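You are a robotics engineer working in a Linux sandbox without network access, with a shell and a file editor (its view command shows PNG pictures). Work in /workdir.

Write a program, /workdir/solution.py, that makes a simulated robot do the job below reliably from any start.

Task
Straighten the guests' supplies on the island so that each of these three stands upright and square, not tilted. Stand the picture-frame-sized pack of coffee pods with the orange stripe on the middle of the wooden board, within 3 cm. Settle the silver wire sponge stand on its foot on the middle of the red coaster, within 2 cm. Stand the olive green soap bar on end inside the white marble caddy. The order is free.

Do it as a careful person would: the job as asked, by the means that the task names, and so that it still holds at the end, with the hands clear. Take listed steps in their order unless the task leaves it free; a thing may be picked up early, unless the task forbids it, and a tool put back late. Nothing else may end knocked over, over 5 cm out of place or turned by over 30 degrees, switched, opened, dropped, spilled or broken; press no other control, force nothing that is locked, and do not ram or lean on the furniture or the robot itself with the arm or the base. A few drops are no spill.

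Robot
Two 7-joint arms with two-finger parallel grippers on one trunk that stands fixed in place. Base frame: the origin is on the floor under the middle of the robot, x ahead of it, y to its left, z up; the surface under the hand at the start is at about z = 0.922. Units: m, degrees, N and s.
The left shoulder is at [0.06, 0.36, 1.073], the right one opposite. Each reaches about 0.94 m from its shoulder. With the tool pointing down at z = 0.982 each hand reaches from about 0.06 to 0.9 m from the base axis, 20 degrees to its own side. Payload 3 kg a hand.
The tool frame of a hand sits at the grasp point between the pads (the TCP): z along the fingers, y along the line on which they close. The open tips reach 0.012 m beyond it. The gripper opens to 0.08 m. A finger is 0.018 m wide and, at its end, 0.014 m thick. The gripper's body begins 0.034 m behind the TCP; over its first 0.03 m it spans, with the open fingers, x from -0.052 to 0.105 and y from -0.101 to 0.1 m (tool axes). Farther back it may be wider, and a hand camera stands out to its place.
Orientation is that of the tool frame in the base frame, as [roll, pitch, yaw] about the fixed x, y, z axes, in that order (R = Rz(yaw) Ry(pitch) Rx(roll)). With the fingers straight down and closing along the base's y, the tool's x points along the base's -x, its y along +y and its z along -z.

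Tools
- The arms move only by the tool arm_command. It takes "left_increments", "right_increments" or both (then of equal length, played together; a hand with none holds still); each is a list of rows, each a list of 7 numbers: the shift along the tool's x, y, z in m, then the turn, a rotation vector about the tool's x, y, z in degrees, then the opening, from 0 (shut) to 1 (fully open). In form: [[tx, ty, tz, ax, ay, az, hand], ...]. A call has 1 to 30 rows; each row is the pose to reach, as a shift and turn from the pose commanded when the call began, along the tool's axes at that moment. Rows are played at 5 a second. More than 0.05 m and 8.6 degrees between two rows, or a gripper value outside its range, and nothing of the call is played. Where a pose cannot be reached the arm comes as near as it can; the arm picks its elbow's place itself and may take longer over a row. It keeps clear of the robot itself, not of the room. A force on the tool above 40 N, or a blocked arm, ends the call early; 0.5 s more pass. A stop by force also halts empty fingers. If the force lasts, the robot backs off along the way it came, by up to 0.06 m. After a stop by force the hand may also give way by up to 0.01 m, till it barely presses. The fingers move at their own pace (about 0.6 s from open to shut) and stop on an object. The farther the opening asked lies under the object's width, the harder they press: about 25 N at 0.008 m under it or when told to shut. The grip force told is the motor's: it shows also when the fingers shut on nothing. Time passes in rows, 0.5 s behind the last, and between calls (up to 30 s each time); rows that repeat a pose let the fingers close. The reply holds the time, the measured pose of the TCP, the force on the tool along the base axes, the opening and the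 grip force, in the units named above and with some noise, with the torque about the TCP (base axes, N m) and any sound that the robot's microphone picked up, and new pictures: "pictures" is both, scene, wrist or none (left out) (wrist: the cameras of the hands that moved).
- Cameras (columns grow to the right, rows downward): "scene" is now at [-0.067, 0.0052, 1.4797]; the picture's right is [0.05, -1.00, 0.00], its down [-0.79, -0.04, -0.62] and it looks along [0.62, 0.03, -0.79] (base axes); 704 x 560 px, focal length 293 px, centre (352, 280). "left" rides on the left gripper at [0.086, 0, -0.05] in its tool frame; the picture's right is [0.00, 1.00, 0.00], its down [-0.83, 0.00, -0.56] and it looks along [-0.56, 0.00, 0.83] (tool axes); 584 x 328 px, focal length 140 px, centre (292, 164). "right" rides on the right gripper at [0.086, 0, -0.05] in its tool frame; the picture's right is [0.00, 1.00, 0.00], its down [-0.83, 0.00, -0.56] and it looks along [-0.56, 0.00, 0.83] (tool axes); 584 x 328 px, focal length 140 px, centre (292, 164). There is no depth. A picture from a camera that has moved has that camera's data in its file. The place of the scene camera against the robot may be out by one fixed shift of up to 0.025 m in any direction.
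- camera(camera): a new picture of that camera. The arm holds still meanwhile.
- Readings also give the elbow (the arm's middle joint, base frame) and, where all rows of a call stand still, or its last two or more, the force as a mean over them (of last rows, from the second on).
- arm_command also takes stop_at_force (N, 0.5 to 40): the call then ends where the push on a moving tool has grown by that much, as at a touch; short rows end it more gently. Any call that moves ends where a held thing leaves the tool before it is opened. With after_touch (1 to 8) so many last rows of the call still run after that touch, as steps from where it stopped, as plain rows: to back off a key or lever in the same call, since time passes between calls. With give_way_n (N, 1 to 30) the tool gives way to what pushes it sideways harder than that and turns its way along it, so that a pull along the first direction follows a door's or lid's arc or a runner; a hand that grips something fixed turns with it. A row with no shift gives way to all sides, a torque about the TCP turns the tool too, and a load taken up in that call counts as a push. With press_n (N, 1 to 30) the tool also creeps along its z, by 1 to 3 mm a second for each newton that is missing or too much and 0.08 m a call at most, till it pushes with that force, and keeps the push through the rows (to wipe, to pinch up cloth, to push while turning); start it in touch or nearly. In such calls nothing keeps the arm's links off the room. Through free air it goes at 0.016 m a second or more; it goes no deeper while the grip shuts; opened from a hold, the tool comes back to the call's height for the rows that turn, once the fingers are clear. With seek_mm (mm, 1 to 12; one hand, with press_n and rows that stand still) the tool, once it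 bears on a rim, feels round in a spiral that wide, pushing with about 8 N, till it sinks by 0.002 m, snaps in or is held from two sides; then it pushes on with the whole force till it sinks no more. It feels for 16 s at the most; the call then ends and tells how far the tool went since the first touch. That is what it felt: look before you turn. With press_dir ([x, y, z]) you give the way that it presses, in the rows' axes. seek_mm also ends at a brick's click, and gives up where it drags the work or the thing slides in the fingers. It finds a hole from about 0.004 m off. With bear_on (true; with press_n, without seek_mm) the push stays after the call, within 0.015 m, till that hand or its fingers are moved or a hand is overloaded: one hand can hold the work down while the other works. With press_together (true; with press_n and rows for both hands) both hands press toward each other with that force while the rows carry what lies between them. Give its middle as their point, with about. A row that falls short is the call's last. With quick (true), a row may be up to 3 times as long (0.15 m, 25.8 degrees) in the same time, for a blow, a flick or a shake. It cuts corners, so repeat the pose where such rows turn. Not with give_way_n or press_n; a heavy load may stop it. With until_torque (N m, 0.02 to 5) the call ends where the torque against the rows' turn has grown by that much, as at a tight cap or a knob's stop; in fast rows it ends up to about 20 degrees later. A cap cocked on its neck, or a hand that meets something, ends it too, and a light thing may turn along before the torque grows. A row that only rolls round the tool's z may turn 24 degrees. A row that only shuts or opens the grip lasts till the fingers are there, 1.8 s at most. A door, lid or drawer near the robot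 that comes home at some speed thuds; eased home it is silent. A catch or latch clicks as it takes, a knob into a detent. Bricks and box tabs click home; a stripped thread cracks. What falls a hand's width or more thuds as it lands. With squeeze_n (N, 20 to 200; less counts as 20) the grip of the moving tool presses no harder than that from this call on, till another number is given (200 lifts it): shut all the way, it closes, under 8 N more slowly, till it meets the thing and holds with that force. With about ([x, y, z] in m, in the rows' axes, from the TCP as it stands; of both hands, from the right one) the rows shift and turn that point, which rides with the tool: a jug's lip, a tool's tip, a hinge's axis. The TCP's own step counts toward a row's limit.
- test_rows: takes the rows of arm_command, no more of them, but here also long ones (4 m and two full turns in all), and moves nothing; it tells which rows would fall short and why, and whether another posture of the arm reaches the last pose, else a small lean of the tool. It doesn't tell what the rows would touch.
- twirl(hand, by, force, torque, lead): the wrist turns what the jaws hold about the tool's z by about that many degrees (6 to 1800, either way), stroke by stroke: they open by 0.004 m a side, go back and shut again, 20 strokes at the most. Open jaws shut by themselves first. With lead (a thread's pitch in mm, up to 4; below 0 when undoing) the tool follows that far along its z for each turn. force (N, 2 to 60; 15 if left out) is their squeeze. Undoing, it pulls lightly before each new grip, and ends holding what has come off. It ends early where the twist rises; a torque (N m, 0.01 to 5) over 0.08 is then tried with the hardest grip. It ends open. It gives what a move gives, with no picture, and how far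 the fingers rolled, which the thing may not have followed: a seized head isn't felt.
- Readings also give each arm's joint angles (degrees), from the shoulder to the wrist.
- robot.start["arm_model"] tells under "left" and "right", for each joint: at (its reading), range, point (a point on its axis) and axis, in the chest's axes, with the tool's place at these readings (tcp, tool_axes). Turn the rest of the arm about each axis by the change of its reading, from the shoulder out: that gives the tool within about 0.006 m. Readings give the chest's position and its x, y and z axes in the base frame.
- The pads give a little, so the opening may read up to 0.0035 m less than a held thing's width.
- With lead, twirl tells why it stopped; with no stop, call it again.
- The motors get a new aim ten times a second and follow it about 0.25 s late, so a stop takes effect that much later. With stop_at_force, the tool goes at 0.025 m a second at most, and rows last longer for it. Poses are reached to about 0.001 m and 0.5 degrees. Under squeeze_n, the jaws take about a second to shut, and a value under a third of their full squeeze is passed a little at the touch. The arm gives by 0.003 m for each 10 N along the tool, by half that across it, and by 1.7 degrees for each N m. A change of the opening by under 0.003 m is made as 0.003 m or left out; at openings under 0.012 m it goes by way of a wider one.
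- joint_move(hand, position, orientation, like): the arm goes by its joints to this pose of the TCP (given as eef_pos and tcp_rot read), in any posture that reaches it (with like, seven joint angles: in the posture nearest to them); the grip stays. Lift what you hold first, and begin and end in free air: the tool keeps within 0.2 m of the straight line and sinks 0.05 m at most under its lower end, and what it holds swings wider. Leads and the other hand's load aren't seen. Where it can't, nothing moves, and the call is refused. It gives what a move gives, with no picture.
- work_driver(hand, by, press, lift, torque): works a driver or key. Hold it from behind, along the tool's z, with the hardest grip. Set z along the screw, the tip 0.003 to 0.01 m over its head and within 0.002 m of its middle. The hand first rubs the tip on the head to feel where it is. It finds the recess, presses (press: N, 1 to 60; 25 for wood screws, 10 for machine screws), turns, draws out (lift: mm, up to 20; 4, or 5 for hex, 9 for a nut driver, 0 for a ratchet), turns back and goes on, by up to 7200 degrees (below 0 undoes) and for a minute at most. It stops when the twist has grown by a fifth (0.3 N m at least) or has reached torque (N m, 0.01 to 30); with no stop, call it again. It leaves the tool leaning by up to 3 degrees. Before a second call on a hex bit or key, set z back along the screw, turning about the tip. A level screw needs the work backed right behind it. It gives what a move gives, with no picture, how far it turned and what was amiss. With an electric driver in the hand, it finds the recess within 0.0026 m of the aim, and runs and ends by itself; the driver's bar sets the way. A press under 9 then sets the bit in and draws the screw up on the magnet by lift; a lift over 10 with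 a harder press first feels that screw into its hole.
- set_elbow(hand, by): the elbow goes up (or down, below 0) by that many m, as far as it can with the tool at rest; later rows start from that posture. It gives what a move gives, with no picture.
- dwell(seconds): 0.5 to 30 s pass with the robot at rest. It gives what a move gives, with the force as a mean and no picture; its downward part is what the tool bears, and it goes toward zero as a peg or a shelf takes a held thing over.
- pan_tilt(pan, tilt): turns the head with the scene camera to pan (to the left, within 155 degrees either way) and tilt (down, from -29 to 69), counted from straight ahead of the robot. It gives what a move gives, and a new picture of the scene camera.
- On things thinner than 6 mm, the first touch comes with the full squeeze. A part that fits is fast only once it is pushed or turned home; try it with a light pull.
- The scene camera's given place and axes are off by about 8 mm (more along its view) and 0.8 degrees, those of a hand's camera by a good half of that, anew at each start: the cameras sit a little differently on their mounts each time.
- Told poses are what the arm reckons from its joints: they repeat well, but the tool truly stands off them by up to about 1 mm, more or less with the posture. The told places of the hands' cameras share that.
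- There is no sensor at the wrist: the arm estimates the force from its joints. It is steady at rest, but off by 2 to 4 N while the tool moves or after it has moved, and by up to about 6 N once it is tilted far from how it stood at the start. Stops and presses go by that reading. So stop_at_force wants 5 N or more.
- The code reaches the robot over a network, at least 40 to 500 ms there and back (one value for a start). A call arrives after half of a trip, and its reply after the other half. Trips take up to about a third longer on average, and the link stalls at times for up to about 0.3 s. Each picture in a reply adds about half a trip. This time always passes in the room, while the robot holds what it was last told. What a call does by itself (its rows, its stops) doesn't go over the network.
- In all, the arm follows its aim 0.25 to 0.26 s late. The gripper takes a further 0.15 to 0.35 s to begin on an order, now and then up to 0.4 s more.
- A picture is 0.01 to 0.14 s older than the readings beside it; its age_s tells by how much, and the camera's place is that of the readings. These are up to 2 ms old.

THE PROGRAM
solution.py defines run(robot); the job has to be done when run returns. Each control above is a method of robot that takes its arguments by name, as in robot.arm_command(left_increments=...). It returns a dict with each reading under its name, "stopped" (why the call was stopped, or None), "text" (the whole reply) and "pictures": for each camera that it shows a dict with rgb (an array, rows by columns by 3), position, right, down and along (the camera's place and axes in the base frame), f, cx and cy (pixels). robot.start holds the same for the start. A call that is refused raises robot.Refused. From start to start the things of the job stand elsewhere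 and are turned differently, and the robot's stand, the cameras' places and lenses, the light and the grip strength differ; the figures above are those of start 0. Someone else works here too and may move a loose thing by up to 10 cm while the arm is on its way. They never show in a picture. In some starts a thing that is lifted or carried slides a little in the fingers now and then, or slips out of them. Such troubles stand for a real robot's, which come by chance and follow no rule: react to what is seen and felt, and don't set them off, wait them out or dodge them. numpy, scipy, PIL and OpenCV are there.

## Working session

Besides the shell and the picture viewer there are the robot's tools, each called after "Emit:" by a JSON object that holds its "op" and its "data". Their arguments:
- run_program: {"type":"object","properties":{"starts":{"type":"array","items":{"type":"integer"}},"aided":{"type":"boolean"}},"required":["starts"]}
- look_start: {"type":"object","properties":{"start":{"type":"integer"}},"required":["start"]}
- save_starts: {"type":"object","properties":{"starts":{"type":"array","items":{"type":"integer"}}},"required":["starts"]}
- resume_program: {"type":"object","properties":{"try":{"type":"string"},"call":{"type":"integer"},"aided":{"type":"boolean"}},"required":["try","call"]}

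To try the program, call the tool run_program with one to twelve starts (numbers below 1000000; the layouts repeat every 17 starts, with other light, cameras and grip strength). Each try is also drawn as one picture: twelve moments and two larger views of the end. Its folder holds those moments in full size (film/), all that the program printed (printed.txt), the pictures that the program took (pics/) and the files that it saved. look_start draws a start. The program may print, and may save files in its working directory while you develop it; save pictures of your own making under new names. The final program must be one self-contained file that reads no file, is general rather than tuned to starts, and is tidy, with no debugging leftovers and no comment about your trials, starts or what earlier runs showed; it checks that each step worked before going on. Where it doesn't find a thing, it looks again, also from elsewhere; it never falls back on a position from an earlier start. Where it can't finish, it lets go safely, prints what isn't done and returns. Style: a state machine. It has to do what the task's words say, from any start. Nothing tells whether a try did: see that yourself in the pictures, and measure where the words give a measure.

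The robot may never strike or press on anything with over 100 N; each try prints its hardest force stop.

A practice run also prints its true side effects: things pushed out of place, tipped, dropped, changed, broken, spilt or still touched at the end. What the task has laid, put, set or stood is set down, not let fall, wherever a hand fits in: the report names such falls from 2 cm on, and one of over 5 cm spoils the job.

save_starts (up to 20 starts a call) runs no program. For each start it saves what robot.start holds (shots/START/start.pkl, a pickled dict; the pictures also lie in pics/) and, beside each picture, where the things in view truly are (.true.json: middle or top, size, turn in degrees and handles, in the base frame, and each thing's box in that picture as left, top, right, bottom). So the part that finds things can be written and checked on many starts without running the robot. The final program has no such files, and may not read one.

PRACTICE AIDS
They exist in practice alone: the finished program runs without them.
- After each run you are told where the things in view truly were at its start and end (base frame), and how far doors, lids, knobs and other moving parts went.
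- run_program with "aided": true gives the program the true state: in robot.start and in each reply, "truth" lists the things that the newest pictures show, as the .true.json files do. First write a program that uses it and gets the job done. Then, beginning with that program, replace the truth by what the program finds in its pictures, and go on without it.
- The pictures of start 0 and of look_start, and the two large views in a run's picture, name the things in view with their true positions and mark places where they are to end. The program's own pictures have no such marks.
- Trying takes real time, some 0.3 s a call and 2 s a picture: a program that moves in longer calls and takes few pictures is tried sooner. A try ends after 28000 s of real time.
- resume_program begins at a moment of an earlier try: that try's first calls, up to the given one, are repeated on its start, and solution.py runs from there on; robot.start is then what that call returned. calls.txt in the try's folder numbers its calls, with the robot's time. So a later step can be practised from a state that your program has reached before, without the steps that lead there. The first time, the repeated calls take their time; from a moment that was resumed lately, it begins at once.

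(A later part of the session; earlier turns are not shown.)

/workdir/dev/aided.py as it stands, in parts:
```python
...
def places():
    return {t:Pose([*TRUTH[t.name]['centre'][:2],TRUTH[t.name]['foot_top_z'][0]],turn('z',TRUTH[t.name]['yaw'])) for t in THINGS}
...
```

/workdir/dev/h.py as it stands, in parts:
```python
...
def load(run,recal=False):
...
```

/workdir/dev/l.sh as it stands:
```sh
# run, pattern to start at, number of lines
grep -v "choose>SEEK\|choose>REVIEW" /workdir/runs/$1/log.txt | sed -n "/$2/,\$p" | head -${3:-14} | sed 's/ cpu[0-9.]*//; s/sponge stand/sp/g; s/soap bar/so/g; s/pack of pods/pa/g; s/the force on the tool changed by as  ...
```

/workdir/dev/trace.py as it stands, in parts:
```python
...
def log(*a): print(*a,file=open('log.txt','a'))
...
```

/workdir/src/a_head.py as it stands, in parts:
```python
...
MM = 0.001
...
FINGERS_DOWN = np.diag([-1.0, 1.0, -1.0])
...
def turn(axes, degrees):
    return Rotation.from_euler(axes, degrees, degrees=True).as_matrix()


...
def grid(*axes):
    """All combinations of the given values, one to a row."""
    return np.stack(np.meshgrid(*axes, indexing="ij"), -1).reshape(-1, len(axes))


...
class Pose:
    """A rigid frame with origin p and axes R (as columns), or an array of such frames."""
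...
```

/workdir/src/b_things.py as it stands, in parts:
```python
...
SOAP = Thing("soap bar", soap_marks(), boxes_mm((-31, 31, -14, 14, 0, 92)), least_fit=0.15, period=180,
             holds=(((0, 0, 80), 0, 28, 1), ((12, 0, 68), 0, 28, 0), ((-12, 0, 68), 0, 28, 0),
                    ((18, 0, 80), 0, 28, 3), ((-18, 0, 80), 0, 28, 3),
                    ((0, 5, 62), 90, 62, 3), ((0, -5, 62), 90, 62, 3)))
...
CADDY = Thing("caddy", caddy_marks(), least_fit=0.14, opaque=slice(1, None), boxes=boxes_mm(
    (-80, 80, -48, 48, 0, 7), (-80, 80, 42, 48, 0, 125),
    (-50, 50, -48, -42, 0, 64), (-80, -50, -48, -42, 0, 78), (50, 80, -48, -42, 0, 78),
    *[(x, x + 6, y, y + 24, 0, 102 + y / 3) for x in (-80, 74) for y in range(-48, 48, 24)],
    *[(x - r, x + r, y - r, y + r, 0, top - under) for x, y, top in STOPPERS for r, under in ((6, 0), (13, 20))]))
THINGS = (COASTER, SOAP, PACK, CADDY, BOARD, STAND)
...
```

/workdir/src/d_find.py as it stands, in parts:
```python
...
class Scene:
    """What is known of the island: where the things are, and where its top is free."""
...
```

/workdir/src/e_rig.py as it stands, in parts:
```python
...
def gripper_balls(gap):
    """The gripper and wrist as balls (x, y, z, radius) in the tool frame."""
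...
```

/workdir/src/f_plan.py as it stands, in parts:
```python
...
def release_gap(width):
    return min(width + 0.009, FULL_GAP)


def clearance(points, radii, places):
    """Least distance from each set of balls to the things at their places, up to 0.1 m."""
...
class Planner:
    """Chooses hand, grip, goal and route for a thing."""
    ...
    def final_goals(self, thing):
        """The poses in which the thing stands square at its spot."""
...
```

Emit:
{"op": "run_program", "data": {"starts": [64,68,69,70,71,73,74,75,76,77,78,79], "aided": true}}

```text
start 64: the program ran to its end; ended at 227 s after 119 calls; force stops 0; side effects: none; picture: runs/010_start64/film.png
truly, at the start (base frame, m): pack of refillable pods middle [0.537, 0.114, 1.004], turned -90.0 degrees; serving board top [0.634, -0.181, 0.944], turned 157.0 degrees; wire sponge stand middle [0.265, -0.252, 1.014], turned -11.0 degrees; silicone coaster middle [0.265, 0.09, 0.924], turned -86.0 degrees; olive soap bar middle [0.311, 0.305, 0.968], turned 150.0 degrees; marble caddy well top [0.647, 0.091, 0.929], turned -90.0 degrees; wooden board middle [0.634, -0.181, 0.933], turned 157.0 degrees; bottle stopper middle [0.661, 0.143, 0.983], turned -96.0 degrees; bottle stopper middle [0.63, 0.112, 0.975], turned -96.0 degrees; marble caddy middle [0.647, 0.091, 0.985], turned -90.0 degrees; hand towel middle [0.789, 0.399, 0.928], its own corners [[0.701, 0.117, 0.925], [0.704, 0.117, 0.931], [0.707, 0.674, 0.931], [0.705, 0.676, 0.925]], 53% lying open; sprung end of the grey-tipped tension rod middle [0.35, 0.467, 0.93], slid to -0.0 (shut 0.0, open 0.05); sprung end of the white-tipped tension rod middle [0.592, -0.419, 0.885], slid to -0.0 (shut 0.0, open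 0.05); white-tipped tension rod middle [0.403, -0.419, 0.885], turned 0.0 degrees; hand towel middle [0.575, 0.598, 0.933], its own corners [[0.487, 0.46, 0.925], [0.494, 0.457, 0.93], [0.501, 0.459, 0.936], [0.488, 0.475, 0.941]], 26% lying open; right island drawer middle [0.381, -0.021, 0.784], slid to 0.0 (shut 0.0, open 0.3)
truly, at the end (base frame, m): pack of refillable pods middle [0.635, -0.18, 1.026], turned -113.0 degrees; serving board top [0.634, -0.181, 0.944], turned 157.0 degrees; wire sponge stand middle [0.256, 0.097, 1.019], turned 4.0 degrees; silicone coaster middle [0.265, 0.09, 0.924], turned -86.0 degrees; olive soap bar middle [0.646, 0.066, 0.975], turned 0.0 degrees; sprung end of the grey-tipped tension rod middle [0.35, 0.467, 0.93], slid to -0.0 (shut 0.0, open 0.05); white-tipped tension rod middle [0.403, -0.419, 0.885], turned 0.0 degrees; hand towel middle [0.575, 0.598, 0.933], its own corners [[0.487, 0.46, 0.925], [0.494, 0.457, 0.93], [0.501, 0.459, 0.936], [0.488, 0.475, 0.941]], 26% lying open; wooden board middle [0.634, -0.181, 0.933], turned 157.0 degrees; grey-tipped tension rod middle [0.35, 0.655, 0.93], turned -90.0 degrees; sprung end of the white-tipped tension rod middle [0.592, -0.419, 0.885], slid to -0.0 (shut 0.0, open 0.05)
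truly, parts that move: sprung end of the grey-tipped tension rod slides from 0 (shut) to 50 (open) mm: -0 at the start, -0 to -0 on the way, -0 at the end; sprung end of the white-tipped tension rod slides from 0 (shut) to 50 (open) mm: -0 at the start, -0 to -0 on the way, -0 at the end; right island drawer slides from 0 (shut) to 300 (open) mm: 0 at the start, 0 to 0 on the way, 0 at the end; left island drawer slides from 0 (shut) to 300 (open) mm: 0 at the start, 0 to 0 on the way, 0 at the end
 pa so sp

start 68: the program ran to its end; ended at 234 s after 117 calls; force stops 0; side effects: none; picture: runs/010_start68/film.png
truly, at the start (base frame, m): pack of refillable pods middle [0.319, -0.012, 1.004], turned -90.0 degrees; serving board top [0.527, -0.179, 0.944], turned -90.0 degrees; wire sponge stand middle [0.342, -0.143, 1.014], turned -13.0 degrees; silicone coaster middle [0.274, 0.117, 0.924], turned -32.0 degrees; olive soap bar middle [0.369, 0.342, 0.968], turned -136.0 degrees; marble caddy well top [0.647, 0.091, 0.929], turned -90.0 degrees; wooden board middle [0.527, -0.179, 0.933], turned -90.0 degrees; bottle stopper middle [0.661, 0.143, 0.983], turned -96.0 degrees; bottle stopper middle [0.63, 0.112, 0.975], turned -96.0 degrees; marble caddy middle [0.647, 0.091, 0.985], turned -90.0 degrees; sprung end of the grey-tipped tension rod middle [0.35, 0.467, 0.93], slid to -0.0 (shut 0.0, open 0.05); sprung end of the white-tipped tension rod middle [0.592, -0.419, 0.885], slid to -0.0 (shut 0.0, open 0.05)
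truly, at the end (base frame, m): pack of refillable pods middle [0.527, -0.177, 1.026], turned -90.0 degrees; serving board top [0.527, -0.179, 0.944], turned -90.0 degrees; wire sponge stand middle [0.27, 0.128, 1.019], turned -32.0 degrees; silicone coaster middle [0.274, 0.117, 0.924], turned -32.0 degrees; olive soap bar middle [0.648, 0.064, 0.975], turned -179.0 degrees; sprung end of the grey-tipped tension rod middle [0.35, 0.467, 0.93], slid to -0.0 (shut 0.0, open 0.05); wooden board middle [0.527, -0.179, 0.933], turned -90.0 degrees; white-tipped tension rod middle [0.403, -0.419, 0.885], turned 0.0 degrees; hand towel middle [0.575, 0.598, 0.933], its own corners [[0.487, 0.46, 0.925], [0.494, 0.457, 0.93], [0.501, 0.459, 0.936], [0.488, 0.475, 0.941]], 26% lying open; grey-tipped tension rod middle [0.35, 0.655, 0.93], turned -90.0 degrees; sprung end of the white-tipped tension rod middle [0.592, -0.419, 0.885], slid to -0.0 (shut 0.0, open 0.05)
truly, parts that move: sprung end of the grey-tipped tension rod slides from 0 (shut) to 50 (open) mm: -0 at the start, -0 to -0 on the way, -0 at the end; sprung end of the white-tipped tension rod slides from 0 (shut) to 50 (open) mm: -0 at the start, -0 to -0 on the way, -0 at the end; right island drawer slides from 0 (shut) to 300 (open) mm: 0 at the start, 0 to 0 on the way, 0 at the end; left island drawer slides from 0 (shut) to 300 (open) mm: 0 at the start, 0 to 0 on the way, 0 at the end
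 pa so sp

start 69: the program ran to its end; ended at 492 s after 268 calls; force stops 0; side effects: none; picture: runs/010_start69/film.png
truly, at the start (base frame, m): pack of refillable pods middle [0.391, 0.196, 1.004], turned -90.0 degrees; serving board top [0.556, -0.135, 0.944], turned -174.0 degrees; wire sponge stand middle [0.306, 0.118, 1.014], turned 6.0 degrees; silicone coaster middle [0.301, 0.35, 0.924], turned -142.0 degrees; olive soap bar middle [0.441, 0.299, 0.968], turned -166.0 degrees; marble caddy well top [0.647, 0.141, 0.929], turned -90.0 degrees; marble caddy middle [0.647, 0.141, 0.985], turned -90.0 degrees; bottle stopper middle [0.63, 0.162, 0.975], turned -96.0 degrees; wooden board middle [0.556, -0.135, 0.933], turned -174.0 degrees; bottle stopper middle [0.661, 0.193, 0.983], turned -96.0 degrees; sprung end of the grey-tipped tension rod middle [0.35, 0.517, 0.93], slid to -0.0 (shut 0.0, open 0.05)
truly, at the end (base frame, m): pack of refillable pods middle [0.558, -0.135, 1.026], turned -84.0 degrees; serving board top [0.556, -0.135, 0.944], turned -174.0 degrees; wire sponge stand middle [0.302, 0.362, 1.019], turned -51.0 degrees; silicone coaster middle [0.301, 0.35, 0.924], turned -142.0 degrees; olive soap bar middle [0.647, 0.117, 0.975], turned 179.0 degrees; sprung end of the grey-tipped tension rod middle [0.35, 0.517, 0.93], slid to -0.0 (shut 0.0, open 0.05); white-tipped tension rod middle [0.403, -0.369, 0.885], turned 0.0 degrees; wooden board middle [0.556, -0.135, 0.933], turned -174.0 degrees; sprung end of the white-tipped tension rod middle [0.592, -0.369, 0.885], slid to -0.0 (shut 0.0, open 0.05); bottle stopper middle [0.661, 0.193, 0.983], turned -96.0 degrees; bottle stopper middle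 [0.63, 0.162, 0.975], turned -96.0 degrees; hand towel middle [0.575, 0.648, 0.933], its own corners [[0.487, 0.51, 0.925], [0.494, 0.507, 0.93], [0.501, 0.509, 0.936], [0.488, 0.525, 0.941]], 26% lying open
truly, parts that move: sprung end of the grey-tipped tension rod slides from 0 (shut) to 50 (open) mm: -0 at the start, -0 to -0 on the way, -0 at the end; sprung end of the white-tipped tension rod slides from 0 (shut) to 50 (open) mm: -0 at the start, -0 to -0 on the way, -0 at the end; right island drawer slides from 0 (shut) to 300 (open) mm: 0 at the start, 0 to 0 on the way, 0 at the end; left island drawer slides from 0 (shut) to 300 (open) mm: 0 at the start, 0 to 0 on the way, 0 at the end
 pa so!car?so0 so!car?so0 so!car?so0 so!car?so0 so sp sp

start 70: the program ran to its end; ended at 391 s after 208 calls; force stops 0; side effects: none; picture: runs/010_start70/film.png
truly, at the start (base frame, m): pack of refillable pods middle [0.49, 0.071, 1.004], turned -90.0 degrees; serving board top [0.426, -0.209, 0.944], turned -90.0 degrees; wire sponge stand middle [0.236, -0.187, 1.014], turned -132.0 degrees; silicone coaster middle [0.37, 0.06, 0.924], turned -35.0 degrees; olive soap bar middle [0.187, 0.18, 0.968], turned -96.0 degrees; marble caddy well top [0.597, 0.041, 0.929], turned -90.0 degrees; wooden board middle [0.426, -0.209, 0.933], turned -90.0 degrees; bottle stopper middle [0.611, 0.093, 0.983], turned -96.0 degrees; bottle stopper middle [0.58, 0.062, 0.975], turned -96.0 degrees; marble caddy middle [0.597, 0.041, 0.985], turned -90.0 degrees; hand towel middle [0.739, 0.349, 0.928], its own corners [[0.651, 0.067, 0.925], [0.654, 0.067, 0.931], [0.657, 0.624, 0.931], [0.655, 0.626, 0.925]], 53% lying open; sprung end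 of the white-tipped tension rod middle [0.542, -0.469, 0.885], slid to -0.0 (shut 0.0, open 0.05); hand towel middle [0.525, 0.548, 0.933], its own corners [[0.437, 0.41, 0.925], [0.444, 0.407, 0.93], [0.451, 0.409, 0.936], [0.438, 0.425, 0.941]], 26% lying open; sprung end of the grey-tipped tension rod middle [0.3, 0.417, 0.93], slid to -0.0 (shut 0.0, open 0.05); white-tipped tension rod middle [0.353, -0.469, 0.885], turned 0.0 degrees
truly, at the end (base frame, m): pack of refillable pods middle [0.425, -0.21, 1.026], turned -90.0 degrees; serving board top [0.426, -0.209, 0.944], turned -90.0 degrees; wire sponge stand middle [0.383, 0.063, 1.019], turned -126.0 degrees; silicone coaster middle [0.37, 0.06, 0.924], turned -35.0 degrees; olive soap bar middle [0.6, 0.014, 0.975], turned 179.0 degrees; wooden board middle [0.426, -0.209, 0.933], turned -90.0 degrees; sprung end of the grey-tipped tension rod middle [0.3, 0.417, 0.93], slid to -0.0 (shut 0.0, open 0.05); hand towel middle [0.525, 0.548, 0.933], its own corners [[0.437, 0.41, 0.925], [0.444, 0.407, 0.93], [0.451, 0.409, 0.936], [0.438, 0.425, 0.941]], 26% lying open; grey-tipped tension rod middle [0.3, 0.605, 0.93], turned -90.0 degrees; white-tipped tension rod middle [0.353, -0.469, 0.885], turned 0.0 degrees; sprung end of the white-tipped tension rod middle [0.542, -0.469, 0.885], slid to -0.0 (shut 0.0, open 0.05)
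truly, parts that move: sprung end of the white-tipped tension rod slides from 0 (shut) to 50 (open) mm: -0 at the start, -0 to -0 on the way, -0 at the end; sprung end of the grey-tipped tension rod slides from 0 (shut) to 50 (open) mm: -0 at the start, -0 to -0 on the way, -0 at the end; left island drawer slides from 0 (shut) to 300 (open) mm: 0 at the start, 0 to 0 on the way, 0 at the end; right island drawer slides from 0 (shut) to 300 (open) mm: 0 at the start, 0 to 0 on the way, 0 at the end
 pa so!car?so0 so!car?so0 so sp!car?sp0 sp

start 71: the program ran to its end; ended at 238 s after 119 calls; force stops 0; side effects: none; picture: runs/010_start71/film.png
truly, at the start (base frame, m): pack of refillable pods middle [0.474, 0.159, 1.004], turned -90.0 degrees; serving board top [0.481, -0.258, 0.944], turned -175.0 degrees; wire sponge stand middle [0.27, 0.075, 1.014], turned 39.0 degrees; silicone coaster middle [0.28, 0.251, 0.924], turned 85.0 degrees; olive soap bar middle [0.581, 0.372, 0.968], turned 171.0 degrees; marble caddy well top [0.597, 0.091, 0.929], turned -90.0 degrees; hand towel middle [0.525, 0.598, 0.933], its own corners [[0.437, 0.46, 0.925], [0.444, 0.457, 0.93], [0.451, 0.459, 0.936], [0.438, 0.475, 0.941]], 26% lying open; hand towel middle [0.739, 0.399, 0.928], its own corners [[0.651, 0.117, 0.925], [0.654, 0.117, 0.931], [0.657, 0.674, 0.931], [0.655, 0.676, 0.925]], 53% lying open; marble caddy middle [0.597, 0.091, 0.985], turned -90.0 degrees; bottle stopper middle [0.611, 0.143, 0.983], turned -96.0 degrees; sprung end of the grey-tipped tension rod middle [0.3, 0.467, 0.93], slid to -0.0 (shut 0.0, open 0.05); wooden board middle [0.481, -0.258, 0.933], turned -175.0 degrees; bottle stopper middle [0.58,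 0.112, 0.975], turned -96.0 degrees; grey-tipped tension rod middle [0.3, 0.655, 0.93], turned -90.0 degrees
truly, at the end (base frame, m): pack of refillable pods middle [0.479, -0.257, 1.026], turned -85.0 degrees; serving board top [0.481, -0.258, 0.944], turned -175.0 degrees; wire sponge stand middle [0.271, 0.26, 1.019], turned -6.0 degrees; silicone coaster middle [0.28, 0.251, 0.924], turned 85.0 degrees; olive soap bar middle [0.596, 0.063, 0.975], turned 180.0 degrees; wooden board middle [0.481, -0.258, 0.933], turned -175.0 degrees; sprung end of the grey-tipped tension rod middle [0.3, 0.467, 0.93], slid to -0.0 (shut 0.0, open 0.05); white-tipped tension rod middle [0.353, -0.419, 0.885], turned 0.0 degrees; hand towel middle [0.525, 0.598, 0.933], its own corners [[0.437, 0.46, 0.925], [0.444, 0.457, 0.93], [0.451, 0.459, 0.936], [0.438, 0.475, 0.941]], 26% lying open; sprung end of the white-tipped tension rod middle [0.542, -0.419, 0.885], slid to -0.0 (shut 0.0, open 0.05); bottle stopper middle [0.611, 0.143, 0.983], turned -96.0 degrees; grey-tipped tension rod middle [0.3, 0.655, 0.93], turned -90.0 degrees
truly, parts that move: sprung end of the grey-tipped tension rod slides from 0 (shut) to 50 (open) mm: -0 at the start, -0 to -0 on the way, -0 at the end; sprung end of the white-tipped tension rod slides from 0 (shut) to 50 (open) mm: -0 at the start, -0 to -0 on the way, -0 at the end; left island drawer slides from 0 (shut) to 300 (open) mm: 0 at the start, 0 to 0 on the way, 0 at the end; right island drawer slides from 0 (shut) to 300 (open) mm: 0 at the start, 0 to 0 on the way, 0 at the end
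 pa so sp

start 73: the program ran to its end; ended at 327 s after 146 calls; force stops 0; side effects: none; picture: runs/010_start73/film.png
truly, at the start (base frame, m): pack of refillable pods middle [0.295, 0.176, 1.004], turned -90.0 degrees; serving board top [0.476, -0.209, 0.944], turned -90.0 degrees; wire sponge stand middle [0.267, -0.165, 1.014], turned 67.0 degrees; silicone coaster middle [0.265, 0.045, 0.924], turned 144.0 degrees; olive soap bar middle [0.491, 0.362, 0.968], turned -151.0 degrees; marble caddy well top [0.647, 0.041, 0.929], turned -90.0 degrees; bottle stopper middle [0.661, 0.093, 0.983], turned -96.0 degrees; hand towel middle [0.789, 0.349, 0.928], its own corners [[0.701, 0.067, 0.925], [0.704, 0.067, 0.931], [0.707, 0.624, 0.931], [0.705, 0.626, 0.925]], 53% lying open; wooden board middle [0.476, -0.209, 0.933], turned -90.0 degrees; bottle stopper middle [0.63, 0.062, 0.975], turned -96.0 degrees; marble caddy middle [0.647, 0.041, 0.985], turned -90.0 degrees; hand towel middle [0.575, 0.548, 0.933], its own corners [[0.487, 0.41, 0.925], [0.494, 0.407, 0.93], [0.501, 0.409, 0.936], [0.488, 0.425, 0.941]], 26% lying open; sprung end of the grey-tipped tension rod middle [0.35, 0.417, 0.93], slid to -0.0 (shut 0.0, open 0.05)
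truly, at the end (base frame, m): pack of refillable pods middle [0.476, -0.209, 1.026], turned -90.0 degrees; serving board top [0.476, -0.209, 0.944], turned -90.0 degrees; wire sponge stand middle [0.252, 0.042, 1.019], turned 54.0 degrees; silicone coaster middle [0.265, 0.045, 0.924], turned 144.0 degrees; olive soap bar middle [0.645, 0.014, 0.975], turned -179.0 degrees; sprung end of the grey-tipped tension rod middle [0.35, 0.417, 0.93], slid to -0.0 (shut 0.0, open 0.05); wooden board middle [0.476, -0.209, 0.933], turned -90.0 degrees; hand towel middle [0.575, 0.548, 0.933], its own corners [[0.487, 0.41, 0.925], [0.494, 0.407, 0.93], [0.501, 0.409, 0.936], [0.488, 0.425, 0.941]], 26% lying open; grey-tipped tension rod middle [0.35, 0.605, 0.93], turned -90.0 degrees; white-tipped tension rod middle [0.403, -0.469, 0.885], turned 0.0 degrees; sprung end of the white-tipped tension rod middle [0.592, -0.469, 0.885], slid to -0.0 (shut 0.0, open 0.05)
truly, parts that move: sprung end of the grey-tipped tension rod slides from 0 (shut) to 50 (open) mm: -0 at the start, -0 to -0 on the way, -0 at the end; sprung end of the white-tipped tension rod slides from 0 (shut) to 50 (open) mm: -0 at the start, -0 to -0 on the way, -0 at the end; left island drawer slides from 0 (shut) to 300 (open) mm: 0 at the start, 0 to 0 on the way, 0 at the end; right island drawer slides from 0 (shut) to 300 (open) mm: 0 at the start, 0 to 0 on the way, 0 at the end
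 pa so!car?so0 so sp

start 74: the program ran to its end; ended at 389 s after 178 calls; force stops 0; side effects: none; picture: runs/010_start74/film.png
truly, at the start (base frame, m): pack of refillable pods middle [0.48, 0.255, 1.004], turned -90.0 degrees; serving board top [0.484, -0.187, 0.944], turned -84.0 degrees; wire sponge stand middle [0.247, -0.15, 1.014], turned -175.0 degrees; silicone coaster middle [0.312, 0.076, 0.924], turned 103.0 degrees; olive soap bar middle [0.352, 0.326, 0.968], turned 101.0 degrees; marble caddy well top [0.597, 0.091, 0.929], turned -90.0 degrees; wooden board middle [0.484, -0.187, 0.933], turned -84.0 degrees; marble caddy middle [0.597, 0.091, 0.985], turned -90.0 degrees; hand towel middle [0.739, 0.399, 0.928], its own corners [[0.651, 0.117, 0.925], [0.654, 0.117, 0.931], [0.657, 0.674, 0.931], [0.655, 0.676, 0.925]], 53% lying open; bottle stopper middle [0.611, 0.143, 0.983], turned -96.0 degrees; bottle stopper middle [0.58, 0.112, 0.975], turned -96.0 degrees; hand towel middle [0.525, 0.598, 0.933], its own corners [[0.437, 0.46, 0.925], [0.444, 0.457, 0.93], [0.451, 0.459, 0.936], [0.438, 0.475, 0.941]], 26% lying open; sprung end of the white-tipped tension rod middle [0.542, -0.419, 0.885], slid to -0.0 (shut 0.0, open 0.05); sprung end of the grey-tipped tension rod middle [0.3, 0.467, 0.93], slid to -0.0 (shut 0.0, open 0.05)
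truly, at the end (base frame, m): pack of refillable pods middle [0.484, -0.186, 1.026], turned -84.0 degrees; serving board top [0.484, -0.187, 0.944], turned -84.0 degrees; wire sponge stand middle [0.322, 0.072, 1.019], turned -168.0 degrees; silicone coaster middle [0.312, 0.076, 0.924], turned 103.0 degrees; olive soap bar middle [0.595, 0.065, 0.975], turned 0.0 degrees; sprung end of the grey-tipped tension rod middle [0.3, 0.467, 0.93], slid to -0.0 (shut 0.0, open 0.05); wooden board middle [0.484, -0.187, 0.933], turned -84.0 degrees; white-tipped tension rod middle [0.353, -0.419, 0.885], turned 0.0 degrees; hand towel middle [0.525, 0.598, 0.933], its own corners [[0.437, 0.46, 0.925], [0.444, 0.457, 0.93], [0.451, 0.459, 0.936], [0.438, 0.475, 0.941]], 26% lying open; sprung end of the white-tipped tension rod middle [0.542, -0.419, 0.885], slid to -0.0 (shut 0.0, open 0.05); bottle stopper middle [0.611, 0.143, 0.983], turned -96.0 degrees; grey-tipped tension rod middle [0.3, 0.655, 0.93], turned -90.0 degrees
truly, parts that move: sprung end of the white-tipped tension rod slides from 0 (shut) to 50 (open) mm: -0 at the start, -0 to -0 on the way, -0 at the end; sprung end of the grey-tipped tension rod slides from 0 (shut) to 50 (open) mm: -0 at the start, -0 to -0 on the way, -0 at the end; right island drawer slides from 0 (shut) to 300 (open) mm: 0 at the start, 0 to 0 on the way, 0 at the end; left island drawer slides from 0 (shut) to 300 (open) mm: 0 at the start, 0 to 0 on the way, 0 at the end
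 pa so!car?so0 so!car?so0 so sp

start 75: the program ran to its end; ended at 222 s after 118 calls; force stops 0; side effects: none; picture: runs/010_start75/film.png
truly, at the start (base frame, m): pack of refillable pods middle [0.357, 0.13, 1.004], turned -90.0 degrees; serving board top [0.437, -0.201, 0.944], turned 93.0 degrees; wire sponge stand middle [0.215, 0.072, 1.014], turned 51.0 degrees; silicone coaster middle [0.271, 0.191, 0.924], turned 157.0 degrees; olive soap bar middle [0.549, 0.378, 0.968], turned 142.0 degrees; marble caddy well top [0.597, 0.091, 0.929], turned -90.0 degrees; marble caddy middle [0.597, 0.091, 0.985], turned -90.0 degrees; bottle stopper middle [0.58, 0.112, 0.975], turned -96.0 degrees; bottle stopper middle [0.611, 0.143, 0.983], turned -96.0 degrees; hand towel middle [0.739, 0.399, 0.928], its own corners [[0.651, 0.117, 0.925], [0.654, 0.117, 0.931], [0.657, 0.674, 0.931], [0.655, 0.676, 0.925]], 53% lying open; hand towel middle [0.525, 0.598, 0.933], its own corners [[0.437, 0.46, 0.925], [0.444, 0.457, 0.93], [0.451, 0.459, 0.936], [0.438, 0.475, 0.941]], 26% lying open; wooden board middle [0.437, -0.201, 0.933], turned 93.0 degrees; sprung end of the grey-tipped tension rod middle [0.3, 0.467, 0.93], slid to -0.0 (shut 0.0, open 0.05)
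truly, at the end (base frame, m): pack of refillable pods middle [0.437, -0.202, 1.026], turned -87.0 degrees; serving board top [0.437, -0.201, 0.944], turned 93.0 degrees; wire sponge stand middle [0.277, 0.179, 1.019], turned 157.0 degrees; silicone coaster middle [0.271, 0.191, 0.924], turned 157.0 degrees; olive soap bar middle [0.592, 0.064, 0.975], turned -180.0 degrees; wooden board middle [0.437, -0.201, 0.933], turned 93.0 degrees; sprung end of the grey-tipped tension rod middle [0.3, 0.467, 0.93], slid to -0.0 (shut 0.0, open 0.05); white-tipped tension rod middle [0.353, -0.419, 0.885], turned 0.0 degrees; hand towel middle [0.525, 0.598, 0.933], its own corners [[0.437, 0.46, 0.925], [0.444, 0.457, 0.93], [0.451, 0.459, 0.936], [0.438, 0.475, 0.941]], 26% lying open; sprung end of the white-tipped tension rod middle [0.542, -0.419, 0.885], slid to -0.0 (shut 0.0, open 0.05); bottle stopper middle [0.611, 0.143, 0.983], turned -96.0 degrees; grey-tipped tension rod middle [0.3, 0.655, 0.93], turned -90.0 degrees; bottle stopper middle [0.58, 0.112, 0.975], turned -96.0 degrees
truly, parts that move: sprung end of the grey-tipped tension rod slides from 0 (shut) to 50 (open) mm: -0 at the start, -0 to -0 on the way, -0 at the end; sprung end of the white-tipped tension rod slides from 0 (shut) to 50 (open) mm: -0 at the start, -0 to -0 on the way, -0 at the end; left island drawer slides from 0 (shut) to 300 (open) mm: 0 at the start, 0 to 0 on the way, 0 at the end; right island drawer slides from 0 (shut) to 300 (open) mm: 0 at the start, 0 to 0 on the way, 0 at the end
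 pa so sp

start 76: the program ran to its end; ended at 511 s after 231 calls; force stops 0; side effects: none; picture: runs/010_start76/film.png
truly, at the start (base frame, m): pack of refillable pods middle [0.408, 0.143, 1.004], turned -90.0 degrees; serving board top [0.76, -0.238, 0.944], turned 174.0 degrees; wire sponge stand middle [0.373, -0.128, 1.014], turned -135.0 degrees; silicone coaster middle [0.319, 0.065, 0.924], turned -162.0 degrees; olive soap bar middle [0.331, 0.271, 0.968], turned 47.0 degrees; marble caddy well top [0.696, -0.009, 0.929], turned -90.0 degrees; sprung end of the grey-tipped tension rod middle [0.4, 0.367, 0.93], slid to -0.0 (shut 0.0, open 0.05); hand towel middle [0.625, 0.498, 0.933], its own corners [[0.537, 0.36, 0.925], [0.544, 0.357, 0.93], [0.551, 0.359, 0.936], [0.538, 0.375, 0.941]], 26% lying open; bottle stopper middle [0.711, 0.043, 0.983], turned -96.0 degrees; bottle stopper middle [0.679, 0.012, 0.975], turned -96.0 degrees; wooden board middle [0.76, -0.238, 0.933], turned 174.0 degrees; marble caddy middle [0.696, -0.009, 0.985], turned -90.0 degrees; grey-tipped tension rod middle [0.4, 0.555, 0.93], turned -90.0 degrees; hand towel middle [0.839, 0.299, 0.928], its own corners [[0.751, 0.017, 0.925], [0.754, 0.017, 0.931], [0.757, 0.574, 0.931], [0.755, 0.576, 0.925]], 53% lying open
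truly, at the end (base frame, m): pack of refillable pods middle [0.76, -0.238, 1.026], turned -97.0 degrees; serving board top [0.76, -0.238, 0.944], turned 174.0 degrees; wire sponge stand middle [0.331, 0.059, 1.019], turned -162.0 degrees; silicone coaster middle [0.319, 0.065, 0.924], turned -162.0 degrees; olive soap bar middle [0.698, -0.036, 0.975], turned 1.0 degrees; sprung end of the grey-tipped tension rod middle [0.4, 0.367, 0.93], slid to -0.0 (shut 0.0, open 0.05); grey-tipped tension rod middle [0.4, 0.555, 0.93], turned -90.0 degrees; hand towel middle [0.625, 0.498, 0.933], its own corners [[0.537, 0.36, 0.925], [0.544, 0.357, 0.93], [0.551, 0.359, 0.936], [0.538, 0.375, 0.941]], 26% lying open; white-tipped tension rod middle [0.453, -0.519, 0.885], turned 0.0 degrees
truly, parts that move: sprung end of the grey-tipped tension rod slides from 0 (shut) to 50 (open) mm: -0 at the start, -0 to -0 on the way, -0 at the end; right island drawer slides from 0 (shut) to 300 (open) mm: 0 at the start, 0 to 0 on the way, 0 at the end; left island drawer slides from 0 (shut) to 300 (open) mm: 0 at the start, 0 to 0 on the way, 0 at the end; sprung end of the white-tipped tension rod slides from 0 (shut) to 50 (open) mm: -0 at the start, -0 to -0 on the way, -0 at the end
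 pa so!car?so0 so!car?so0 so!car?so0 so!car?so0 so sp

start 77: the program ran to its end; ended at 266 s after 119 calls; force stops 0; side effects: none; picture: runs/010_start77/film.png
truly, at the start (base frame, m): pack of refillable pods middle [0.363, 0.335, 1.004], turned -90.0 degrees; serving board top [0.402, -0.137, 0.944], turned -88.0 degrees; wire sponge stand middle [0.369, 0.133, 1.014], turned 139.0 degrees; silicone coaster middle [0.236, 0.231, 0.924], turned 124.0 degrees; olive soap bar middle [0.493, 0.384, 0.968], turned 121.0 degrees; marble caddy well top [0.597, 0.141, 0.929], turned -90.0 degrees; marble caddy middle [0.597, 0.141, 0.985], turned -90.0 degrees; bottle stopper middle [0.58, 0.162, 0.975], turned -96.0 degrees; bottle stopper middle [0.611, 0.193, 0.983], turned -96.0 degrees; hand towel middle [0.525, 0.648, 0.933], its own corners [[0.437, 0.51, 0.925], [0.444, 0.507, 0.93], [0.451, 0.509, 0.936], [0.438, 0.525, 0.941]], 26% lying open; sprung end of the grey-tipped tension rod middle [0.3, 0.517, 0.93], slid to -0.0 (shut 0.0, open 0.05); wooden board middle [0.402, -0.137, 0.933], turned -88.0 degrees; hand towel middle [0.739, 0.449, 0.928], its own corners [[0.651, 0.167, 0.925], [0.654, 0.167, 0.931], [0.657, 0.724, 0.931], [0.655, 0.726, 0.925]], 53% lying open; grey-tipped tension rod middle [0.3, 0.705, 0.93], turned -90.0 degrees
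truly, at the end (base frame, m): pack of refillable pods middle [0.403, -0.136, 1.026], turned -88.0 degrees; serving board top [0.402, -0.137, 0.944], turned -88.0 degrees; wire sponge stand middle [0.25, 0.23, 1.019], turned -147.0 degrees; silicone coaster middle [0.236, 0.231, 0.924], turned 124.0 degrees; olive soap bar middle [0.596, 0.114, 0.975], turned -180.0 degrees; sprung end of the grey-tipped tension rod middle [0.3, 0.517, 0.93], slid to -0.0 (shut 0.0, open 0.05); wooden board middle [0.402, -0.137, 0.933], turned -88.0 degrees; white-tipped tension rod middle [0.353, -0.369, 0.885], turned 0.0 degrees; sprung end of the white-tipped tension rod middle [0.542, -0.369, 0.885], slid to -0.0 (shut 0.0, open 0.05); bottle stopper middle [0.611, 0.193, 0.983], turned -96.0 degrees; bottle stopper middle [0.58, 0.162, 0.975], turned -96.0 degrees; hand towel middle [0.525, 0.648, 0.933], its own corners [[0.437, 0.51, 0.925], [0.444, 0.507, 0.93], [0.451, 0.509, 0.936], [0.438, 0.525, 0.941]], 26% lying open; marble caddy middle [0.597, 0.141, 0.985], turned -90.0 degrees
truly, parts that move: sprung end of the grey-tipped tension rod slides from 0 (shut) to 50 (open) mm: -0 at the start, -0 to -0 on the way, -0 at the end; sprung end of the white-tipped tension rod slides from 0 (shut) to 50 (open) mm: -0 at the start, -0 to -0 on the way, -0 at the end; left island drawer slides from 0 (shut) to 300 (open) mm: 0 at the start, 0 to 0 on the way, 0 at the end; right island drawer slides from 0 (shut) to 300 (open) mm: 0 at the start, 0 to 0 on the way, 0 at the end
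 pa soM so sp

start 78: the program ran to its end; ended at 227 s after 116 calls; force stops 0; side effects: none; picture: runs/010_start78/film.png
truly, at the start (base frame, m): pack of refillable pods middle [0.54, 0.077, 1.004], turned -90.0 degrees; serving board top [0.611, -0.271, 0.944], turned 154.0 degrees; wire sponge stand middle [0.259, -0.147, 1.014], turned 98.0 degrees; silicone coaster middle [0.436, 0.004, 0.924], turned -149.0 degrees; olive soap bar middle [0.444, 0.281, 0.968], turned 104.0 degrees; marble caddy well top [0.646, 0.041, 0.929], turned -90.0 degrees; bottle stopper middle [0.66, 0.093, 0.983], turned -96.0 degrees; bottle stopper middle [0.629, 0.062, 0.975], turned -96.0 degrees; marble caddy middle [0.646, 0.041, 0.985], turned -90.0 degrees; wooden board middle [0.611, -0.271, 0.933], turned 154.0 degrees; hand towel middle [0.789, 0.349, 0.928], its own corners [[0.701, 0.067, 0.925], [0.704, 0.067, 0.931], [0.707, 0.624, 0.931], [0.704, 0.627, 0.925]], 53% lying open; sprung end of the grey-tipped tension rod middle [0.35, 0.417, 0.93], slid to -0.0 (shut 0.0, open 0.05); sprung end of the white-tipped tension rod middle [0.592, -0.469, 0.885], slid to -0.0 (shut 0.0, open 0.05)
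truly, at the end (base frame, m): pack of refillable pods middle [0.612, -0.27, 1.026], turned -116.0 degrees; serving board top [0.611, -0.271, 0.944], turned 154.0 degrees; wire sponge stand middle [0.435, -0.01, 1.019], turned 121.0 degrees; silicone coaster middle [0.436, 0.004, 0.924], turned -149.0 degrees; olive soap bar middle [0.647, 0.013, 0.975], turned -180.0 degrees; sprung end of the grey-tipped tension rod middle [0.35, 0.417, 0.93], slid to -0.0 (shut 0.0, open 0.05); wooden board middle [0.611, -0.271, 0.933], turned 154.0 degrees; hand towel middle [0.575, 0.549, 0.933], its own corners [[0.486, 0.41, 0.925], [0.494, 0.407, 0.93], [0.501, 0.409, 0.936], [0.488, 0.425, 0.941]], 26% lying open; grey-tipped tension rod middle [0.35, 0.605, 0.93], turned -90.0 degrees; white-tipped tension rod middle [0.403, -0.469, 0.885], turned 0.0 degrees; sprung end of the white-tipped tension rod middle [0.592, -0.469, 0.885], slid to -0.0 (shut 0.0, open 0.05)
truly, parts that move: sprung end of the grey-tipped tension rod slides from 0 (shut) to 50 (open) mm: -0 at the start, -0 to -0 on the way, -0 at the end; sprung end of the white-tipped tension rod slides from 0 (shut) to 50 (open) mm: -0 at the start, -0 to -0 on the way, -0 at the end; left island drawer slides from 0 (shut) to 300 (open) mm: 0 at the start, 0 to 0 on the way, 0 at the end; right island drawer slides from 0 (shut) to 300 (open) mm: 0 at the start, 0 to 0 on the way, 0 at the end
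 pa so sp

start 79: the program ran to its end; ended at 221 s after 117 calls; force stops 0; side effects: none; picture: runs/010_start79/film.png
truly, at the start (base frame, m): pack of refillable pods middle [0.206, 0.1, 1.004], turned -90.0 degrees; serving board top [0.479, -0.18, 0.944], turned 11.0 degrees; wire sponge stand middle [0.223, -0.114, 1.014], turned 70.0 degrees; silicone coaster middle [0.286, 0.304, 0.924], turned 117.0 degrees; olive soap bar middle [0.347, 0.059, 0.968], turned -31.0 degrees; marble caddy well top [0.597, 0.091, 0.929], turned -90.0 degrees; wooden board middle [0.479, -0.18, 0.933], turned 11.0 degrees; marble caddy middle [0.597, 0.091, 0.985], turned -90.0 degrees; bottle stopper middle [0.58, 0.112, 0.975], turned -96.0 degrees; bottle stopper middle [0.611, 0.143, 0.983], turned -96.0 degrees; sprung end of the white-tipped tension rod middle [0.542, -0.419, 0.885], slid to -0.0 (shut 0.0, open 0.05); hand towel middle [0.739, 0.399, 0.928], its own corners [[0.651, 0.117, 0.925], [0.654, 0.117, 0.931], [0.657, 0.674, 0.931], [0.655, 0.676, 0.925]], 53% lying open; sprung end of the grey-tipped tension rod middle [0.3, 0.467, 0.93], slid to -0.0 (shut 0.0, open 0.05)
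truly, at the end (base frame, m): pack of refillable pods middle [0.481, -0.18, 1.026], turned -79.0 degrees; serving board top [0.479, -0.18, 0.944], turned 11.0 degrees; wire sponge stand middle [0.298, 0.301, 1.019], turned -151.0 degrees; silicone coaster middle [0.286, 0.304, 0.924], turned 117.0 degrees; olive soap bar middle [0.596, 0.064, 0.975], turned 0.0 degrees; sprung end of the grey-tipped tension rod middle [0.3, 0.467, 0.93], slid to -0.0 (shut 0.0, open 0.05); wooden board middle [0.479, -0.18, 0.933], turned 11.0 degrees; white-tipped tension rod middle [0.353, -0.419, 0.885], turned 0.0 degrees; hand towel middle [0.525, 0.598, 0.933], its own corners [[0.437, 0.46, 0.925], [0.444, 0.457, 0.93], [0.451, 0.459, 0.936], [0.438, 0.475, 0.941]], 26% lying open; sprung end of the white-tipped tension rod middle [0.542, -0.419, 0.885], slid to -0.0 (shut 0.0, open 0.05); bottle stopper middle [0.611, 0.143, 0.983], turned -96.0 degrees; grey-tipped tension rod middle [0.3, 0.655, 0.93], turned -90.0 degrees; bottle stopper middle [0.58, 0.112, 0.975], turned -96.0 degrees
truly, parts that move: sprung end of the white-tipped tension rod slides from 0 (shut) to 50 (open) mm: -0 at the start, -0 to -0 on the way, -0 at the end; sprung end of the grey-tipped tension rod slides from 0 (shut) to 50 (open) mm: -0 at the start, -0 to -0 on the way, -0 at the end; right island drawer slides from 0 (shut) to 300 (open) mm: 0 at the start, 0 to 0 on the way, 0 at the end; left island drawer slides from 0 (shut) to 300 (open) mm: 0 at the start, 0 to 0 on the way, 0 at the end
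 so pa sp
```

```bash
cd /workdir; for r in 010_start69 010_start76; do grep -E "choose>APP|grasp>|carry>|play|seek>|aim>" runs/$r/log.txt | sed -n '/soap/,$p' | sed 's/ cpu[0-9.]*//; s/sponge stand/sp/g; s/soap bar/so/g; s/stopped in row//; s/; the commanded.*//; s/ true.*t0.0//; s/the held thing left the tool.*/LEFT/; s/the force on the tool.*/touch/' | cut -c1-130 | head -44; done
```

```text
   94 choose>APPROACH v28 so left w28 lean0 cost10.6 final1 soap(647 116 975 y1 t0) 
  127 grasp>CARRY v37 soap(441 300 968 y16 t0) true[0.441, 0.299, 0.968] y-166.0 t0  gap28.1
   play:  8 (left hand): LEFT
  131 carry>RECOVER v37 soap(465 240 998 y12 t0) true[0.441, 0.299, 0.968] y-166.0 t0  gap0.0
  149 seek>CHOOSE v44 soap(453 268 968 y19 t0) true[0.452, 0.267, 0.968] y-165.0 t0  
  149 choose>APPROACH v44 so left w28 lean0 cost10.7 final1 soap(647 116 975 y1 t0) 
  185 grasp>CARRY v53 soap(452 267 968 y15 t0) true[0.452, 0.267, 0.968] y-165.0 t0  gap28.1
   play:  10 (left hand): LEFT
  188 carry>RECOVER v53 soap(497 190 998 y15 t0) true[0.452, 0.267, 0.968] y-165.0 t0  gap0.0
  207 seek>CHOOSE v60 soap(479 218 968 y19 t0) true[0.478, 0.216, 0.968] y-164.0 t0  
  207 choose>APPROACH v60 so left w28 lean0 cost10.7 final1 soap(647 116 975 y1 t0) 
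  241 grasp>CARRY v69 soap(479 216 968 y16 t0) true[0.478, 0.216, 0.968] y-164.0 t0  gap28.1
  245 carry>AIM v69 soap(513 126 1000 y11 t0) true[0.478, 0.216, 0.968] y-164.0 t0  gap28.1
  252 aim>CARRY v72 cadd(647 143 984 y-89 t0) true[0.647, 0.141, 0.985] y-90.0 t0 soap(513 126 1000 y11 t0) true[0.512, 0.127, 1.0
   play:  8 (left hand): LEFT
  255 carry>RECOVER v72 soap(570 121 1056 y7 t0) true[0.512, 0.127, 1.0] y-169.0 t0  gap0.0
  274 seek>CHOOSE v79 soap(536 123 968 y-169 t0) true[0.536, 0.123, 0.968] y-169.0 t0  
  274 choose>APPROACH v79 so left w28 lean0 cost9.9 final1 soap(647 115 975 y-179 t0) 
  320 grasp>CARRY v88 soap(536 123 968 y-169 t0) true[0.536, 0.123, 0.968] y-169.0 t0  gap28.1
   play:  7 (left hand): LEFT
  323 carry>RECOVER v88 soap(543 123 1039 y-169 t0) true[0.536, 0.123, 0.968] y-169.0 t0  gap0.0
  339 seek>CHOOSE v95 soap(510 132 968 y5 t0) true[0.51, 0.131, 0.968] y-175.0 t0  
  339 choose>APPROACH v95 so left w28 lean0 cost10.3 final1 soap(647 115 975 y1 t0) 
  373 grasp>CARRY v104 soap(510 132 968 y5 t0) true[0.51, 0.131, 0.968] y-175.0 t0  gap28.1
  378 carry>AIM v104 soap(647 114 1045 y1 t0) true[0.51, 0.131, 0.968] y-175.0 t0  gap28.1
  381 aim>SET_DOWN v107 cadd(647 145 985 y-90 t0) true[0.647, 0.141, 0.985] y-90.0 t0 soap(647 114 1045 y1 t0) true[0.647, 0.115, 
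   play:  14 (left hand): touch
  392 choose>APPROACH v110 sp left w32 lean0 cost2.7 final1 spon(301 362 1020 y-52 t0) 
  418 grasp>CARRY v119 spon(307 119 1015 y7 t0) true[0.306, 0.118, 1.014] y6.0 t0  gap31.9
  423 carry>AIM v119 spon(302 363 1047 y-52 t0) true[0.306, 0.118, 1.014] y6.0 t0  gap31.7
  427 aim>SET_DOWN v122 coas(302 349 924 y39 t0) true[0.301, 0.35, 0.924] y-142.0 t0 spon(305 357 1021 y-51 t5) true[0.305, 0.359,
   play:  5 (left hand): touch
  436 choose>APPROACH v125 sp left w32 lean10 cost2.2 final1 spon(303 362 1020 y-51 t0) 
  457 grasp>CARRY v134 spon(308 355 1019 y-53 t0) true[0.307, 0.356, 1.019] y-52.0 t0  gap31.9
  459 carry>AIM v134 spon(303 362 1045 y-51 t0) true[0.307, 0.356, 1.019] y-52.0 t0  gap31.9
  462 aim>SET_DOWN v137 spon(303 362 1045 y-51 t0) true[0.302, 0.362, 1.045] y-51.0 t0 sp left w32 lean10 cost1.9 final1 spon(303 
   play:  12 (left hand): touch
  106 choose>APPROACH v25 so left w28 lean20 cost12.7 final1 soap(696 -38 975 y-180 t0) 
  148 grasp>CARRY v34 soap(332 272 968 y47 t0) true[0.331, 0.271, 0.968] y47.0 t0  gap28.1
   play:  24 (left hand): LEFT
  156 carry>RECOVER v34 soap(432 119 1005 y8 t15) true[0.331, 0.271, 0.968] y47.0 t0  gap0.0
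  177 seek>CHOOSE v41 soap(453 105 968 y-178 t0) true[0.454, 0.105, 0.968] y1.0 t0  
  177 choose>APPROACH v41 so right w28 lean10 cost11.0 final1 soap(696 -38 975 y-180 t0) 
  215 grasp>CARRY v50 soap(453 105 968 y-178 t0) true[0.454, 0.105, 0.968] y1.0 t0  gap28.0
   play:  6 (right hand): LEFT
  219 carry>RECOVER v50 soap(472 74 998 y-178 t0) true[0.454, 0.105, 0.968] y1.0 t0  gap0.0
  240 seek>CHOOSE v57 soap(456 101 968 y-2 t0) true[0.455, 0.101, 0.968] y-2.0 t0  
  240 choose>APPROACH v57 so right w28 lean10 cost10.8 final1 soap(696 -38 975 y0 t0) 
  280 grasp>CARRY v66 soap(456 101 968 y-2 t0) true[0.455, 0.101, 0.968] y-2.0 t0  gap28.0
   play:  17 (right hand): LEFT
  286 carry>RECOVER v66 soap(555 -16 997 y0 t0) true[0.455, 0.101, 0.968] y-2.0 t0  gap0.0
  305 seek>CHOOSE v73 soap(537 -17 968 y176 t0) true[0.537, -0.018, 0.968] y-2.0 t0  
  305 choose>APPROACH v73 so right w28 lean10 cost10.7 final1 soap(696 -38 975 y-180 t0) 
  344 grasp>CARRY v82 soap(536 -17 968 y175 t0) true[0.537, -0.018, 0.968] y-2.0 t0  gap28.0
   play:  8 (right hand): LEFT
  348 carry>RECOVER v82 soap(580 -23 1032 y175 t0) true[0.537, -0.018, 0.968] y-2.0 t0  gap0.0
  370 seek>CHOOSE v89 soap(545 -20 968 y169 t0) true[0.545, -0.02, 0.968] y-12.0 t0  
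  370 choose>APPROACH v89 so right w28 lean10 cost10.6 final1 soap(696 -38 975 y-180 t0) 
  408 grasp>CARRY v98 soap(545 -20 968 y169 t0) true[0.545, -0.02, 0.968] y-12.0 t0  gap28.0
  413 carry>AIM v98 soap(696 -38 1046 y-180 t0) true[0.545, -0.02, 0.968] y-12.0 t0  gap27.6
  417 aim>SET_DOWN v101 soap(690 -37 1023 y-180 t4) true[0.693, -0.036, 1.027] y1.0 t4 so right w28 lean14 cost5.4 final1 soap(696
   play:  6 (right hand): touch
  431 choose>APPROACH v104 sp left w32 lean0 cost2.2 final1 spon(331 59 1020 y-161 t0) 
  464 grasp>CARRY v113 spon(374 -128 1015 y-135 t0) true[0.373, -0.128, 1.014] y-135.0 t0  gap32.0
  470 carry>AIM v113 spon(331 59 1044 y-161 t0) true[0.373, -0.128, 1.014] y-135.0 t0  gap32.0
  474 aim>SET_DOWN v116 spon(331 59 1044 y-161 t0) true[0.33, 0.059, 1.044] y-162.0 t0 sp left w32 lean0 cost1.5 final1 spon(331 5
   play:  13 (left hand): touch
```

```bash
cd /workdir; cat > dev/t25.py <<'E'
exec(open('/workdir/dev/h.py').read())
for run in sys.argv[1:]:
    V,rig=load(run); D=pickle.load(open(f'runs/{run}/log.pkl','rb')); sc=Scene(); sc.lost={}; sc.room_map=D['room']
    sc.places={t:Pose(*D['log'][28]['places'][t.name]) for t in THINGS}; pl=Planner(rig,sc)
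    goal=pl.final_goals(SOAP)[0]; print(run,goal.yaw)
    for z in (62,66,70,74,77,80):
        row=[]
        for x in (-18,-12,-6,0,6,12,18):
            ang=grid([0,180],np.arange(-65,66,5)); P=Pose(np.array([x,0,z])*MM,turn('ZY',ang)@FINGERS_DOWN)
            b=gripper_balls(release_gap(.028)); own=clearance(P(b[:,:3]),b[:,3],{SOAP:Pose()})
            f=np.minimum(clearance((goal@P)(b[:,:3]),b[:,3],{CADDY:sc.places[CADDY]}),np.where(own>.002,1,-1)); k=f.argmax()
            row.append('%3.0f@%d,%d'%(f[k]*1e3,*ang[k]))
        print(z,*row,sep='\t')
E
python dev/t25.py 010_start69
```

```text
010_start69 0.5509591206966589
62	 -3@0,-15	 -3@180,-5	 -3@0,-5	 -4@0,-5	 -8@0,-5	 -9@0,60	 -8@0,50
66	 -1@0,-25	 -2@0,-35	 -2@180,0	 -1@0,-10	 -3@0,-10	 -6@0,-10	 -6@0,0
70	  1@0,-35	  0@0,-45	 -0@180,-5	  0@0,-10	  0@0,-20	 -0@0,-20	 -2@0,-5
74	  4@0,-45	  2@0,-55	  2@0,0	  2@0,-10	  2@180,0	  2@180,0	  1@0,-10
77	  4@0,-55	  3@180,-15	  4@180,-5	  4@0,-10	  3@0,0	  3@0,-5	  3@180,10
80	  4@0,-65	  3@180,-20	  4@180,-5	  4@180,-10	  6@0,0	  6@0,-5	  5@0,-15
```

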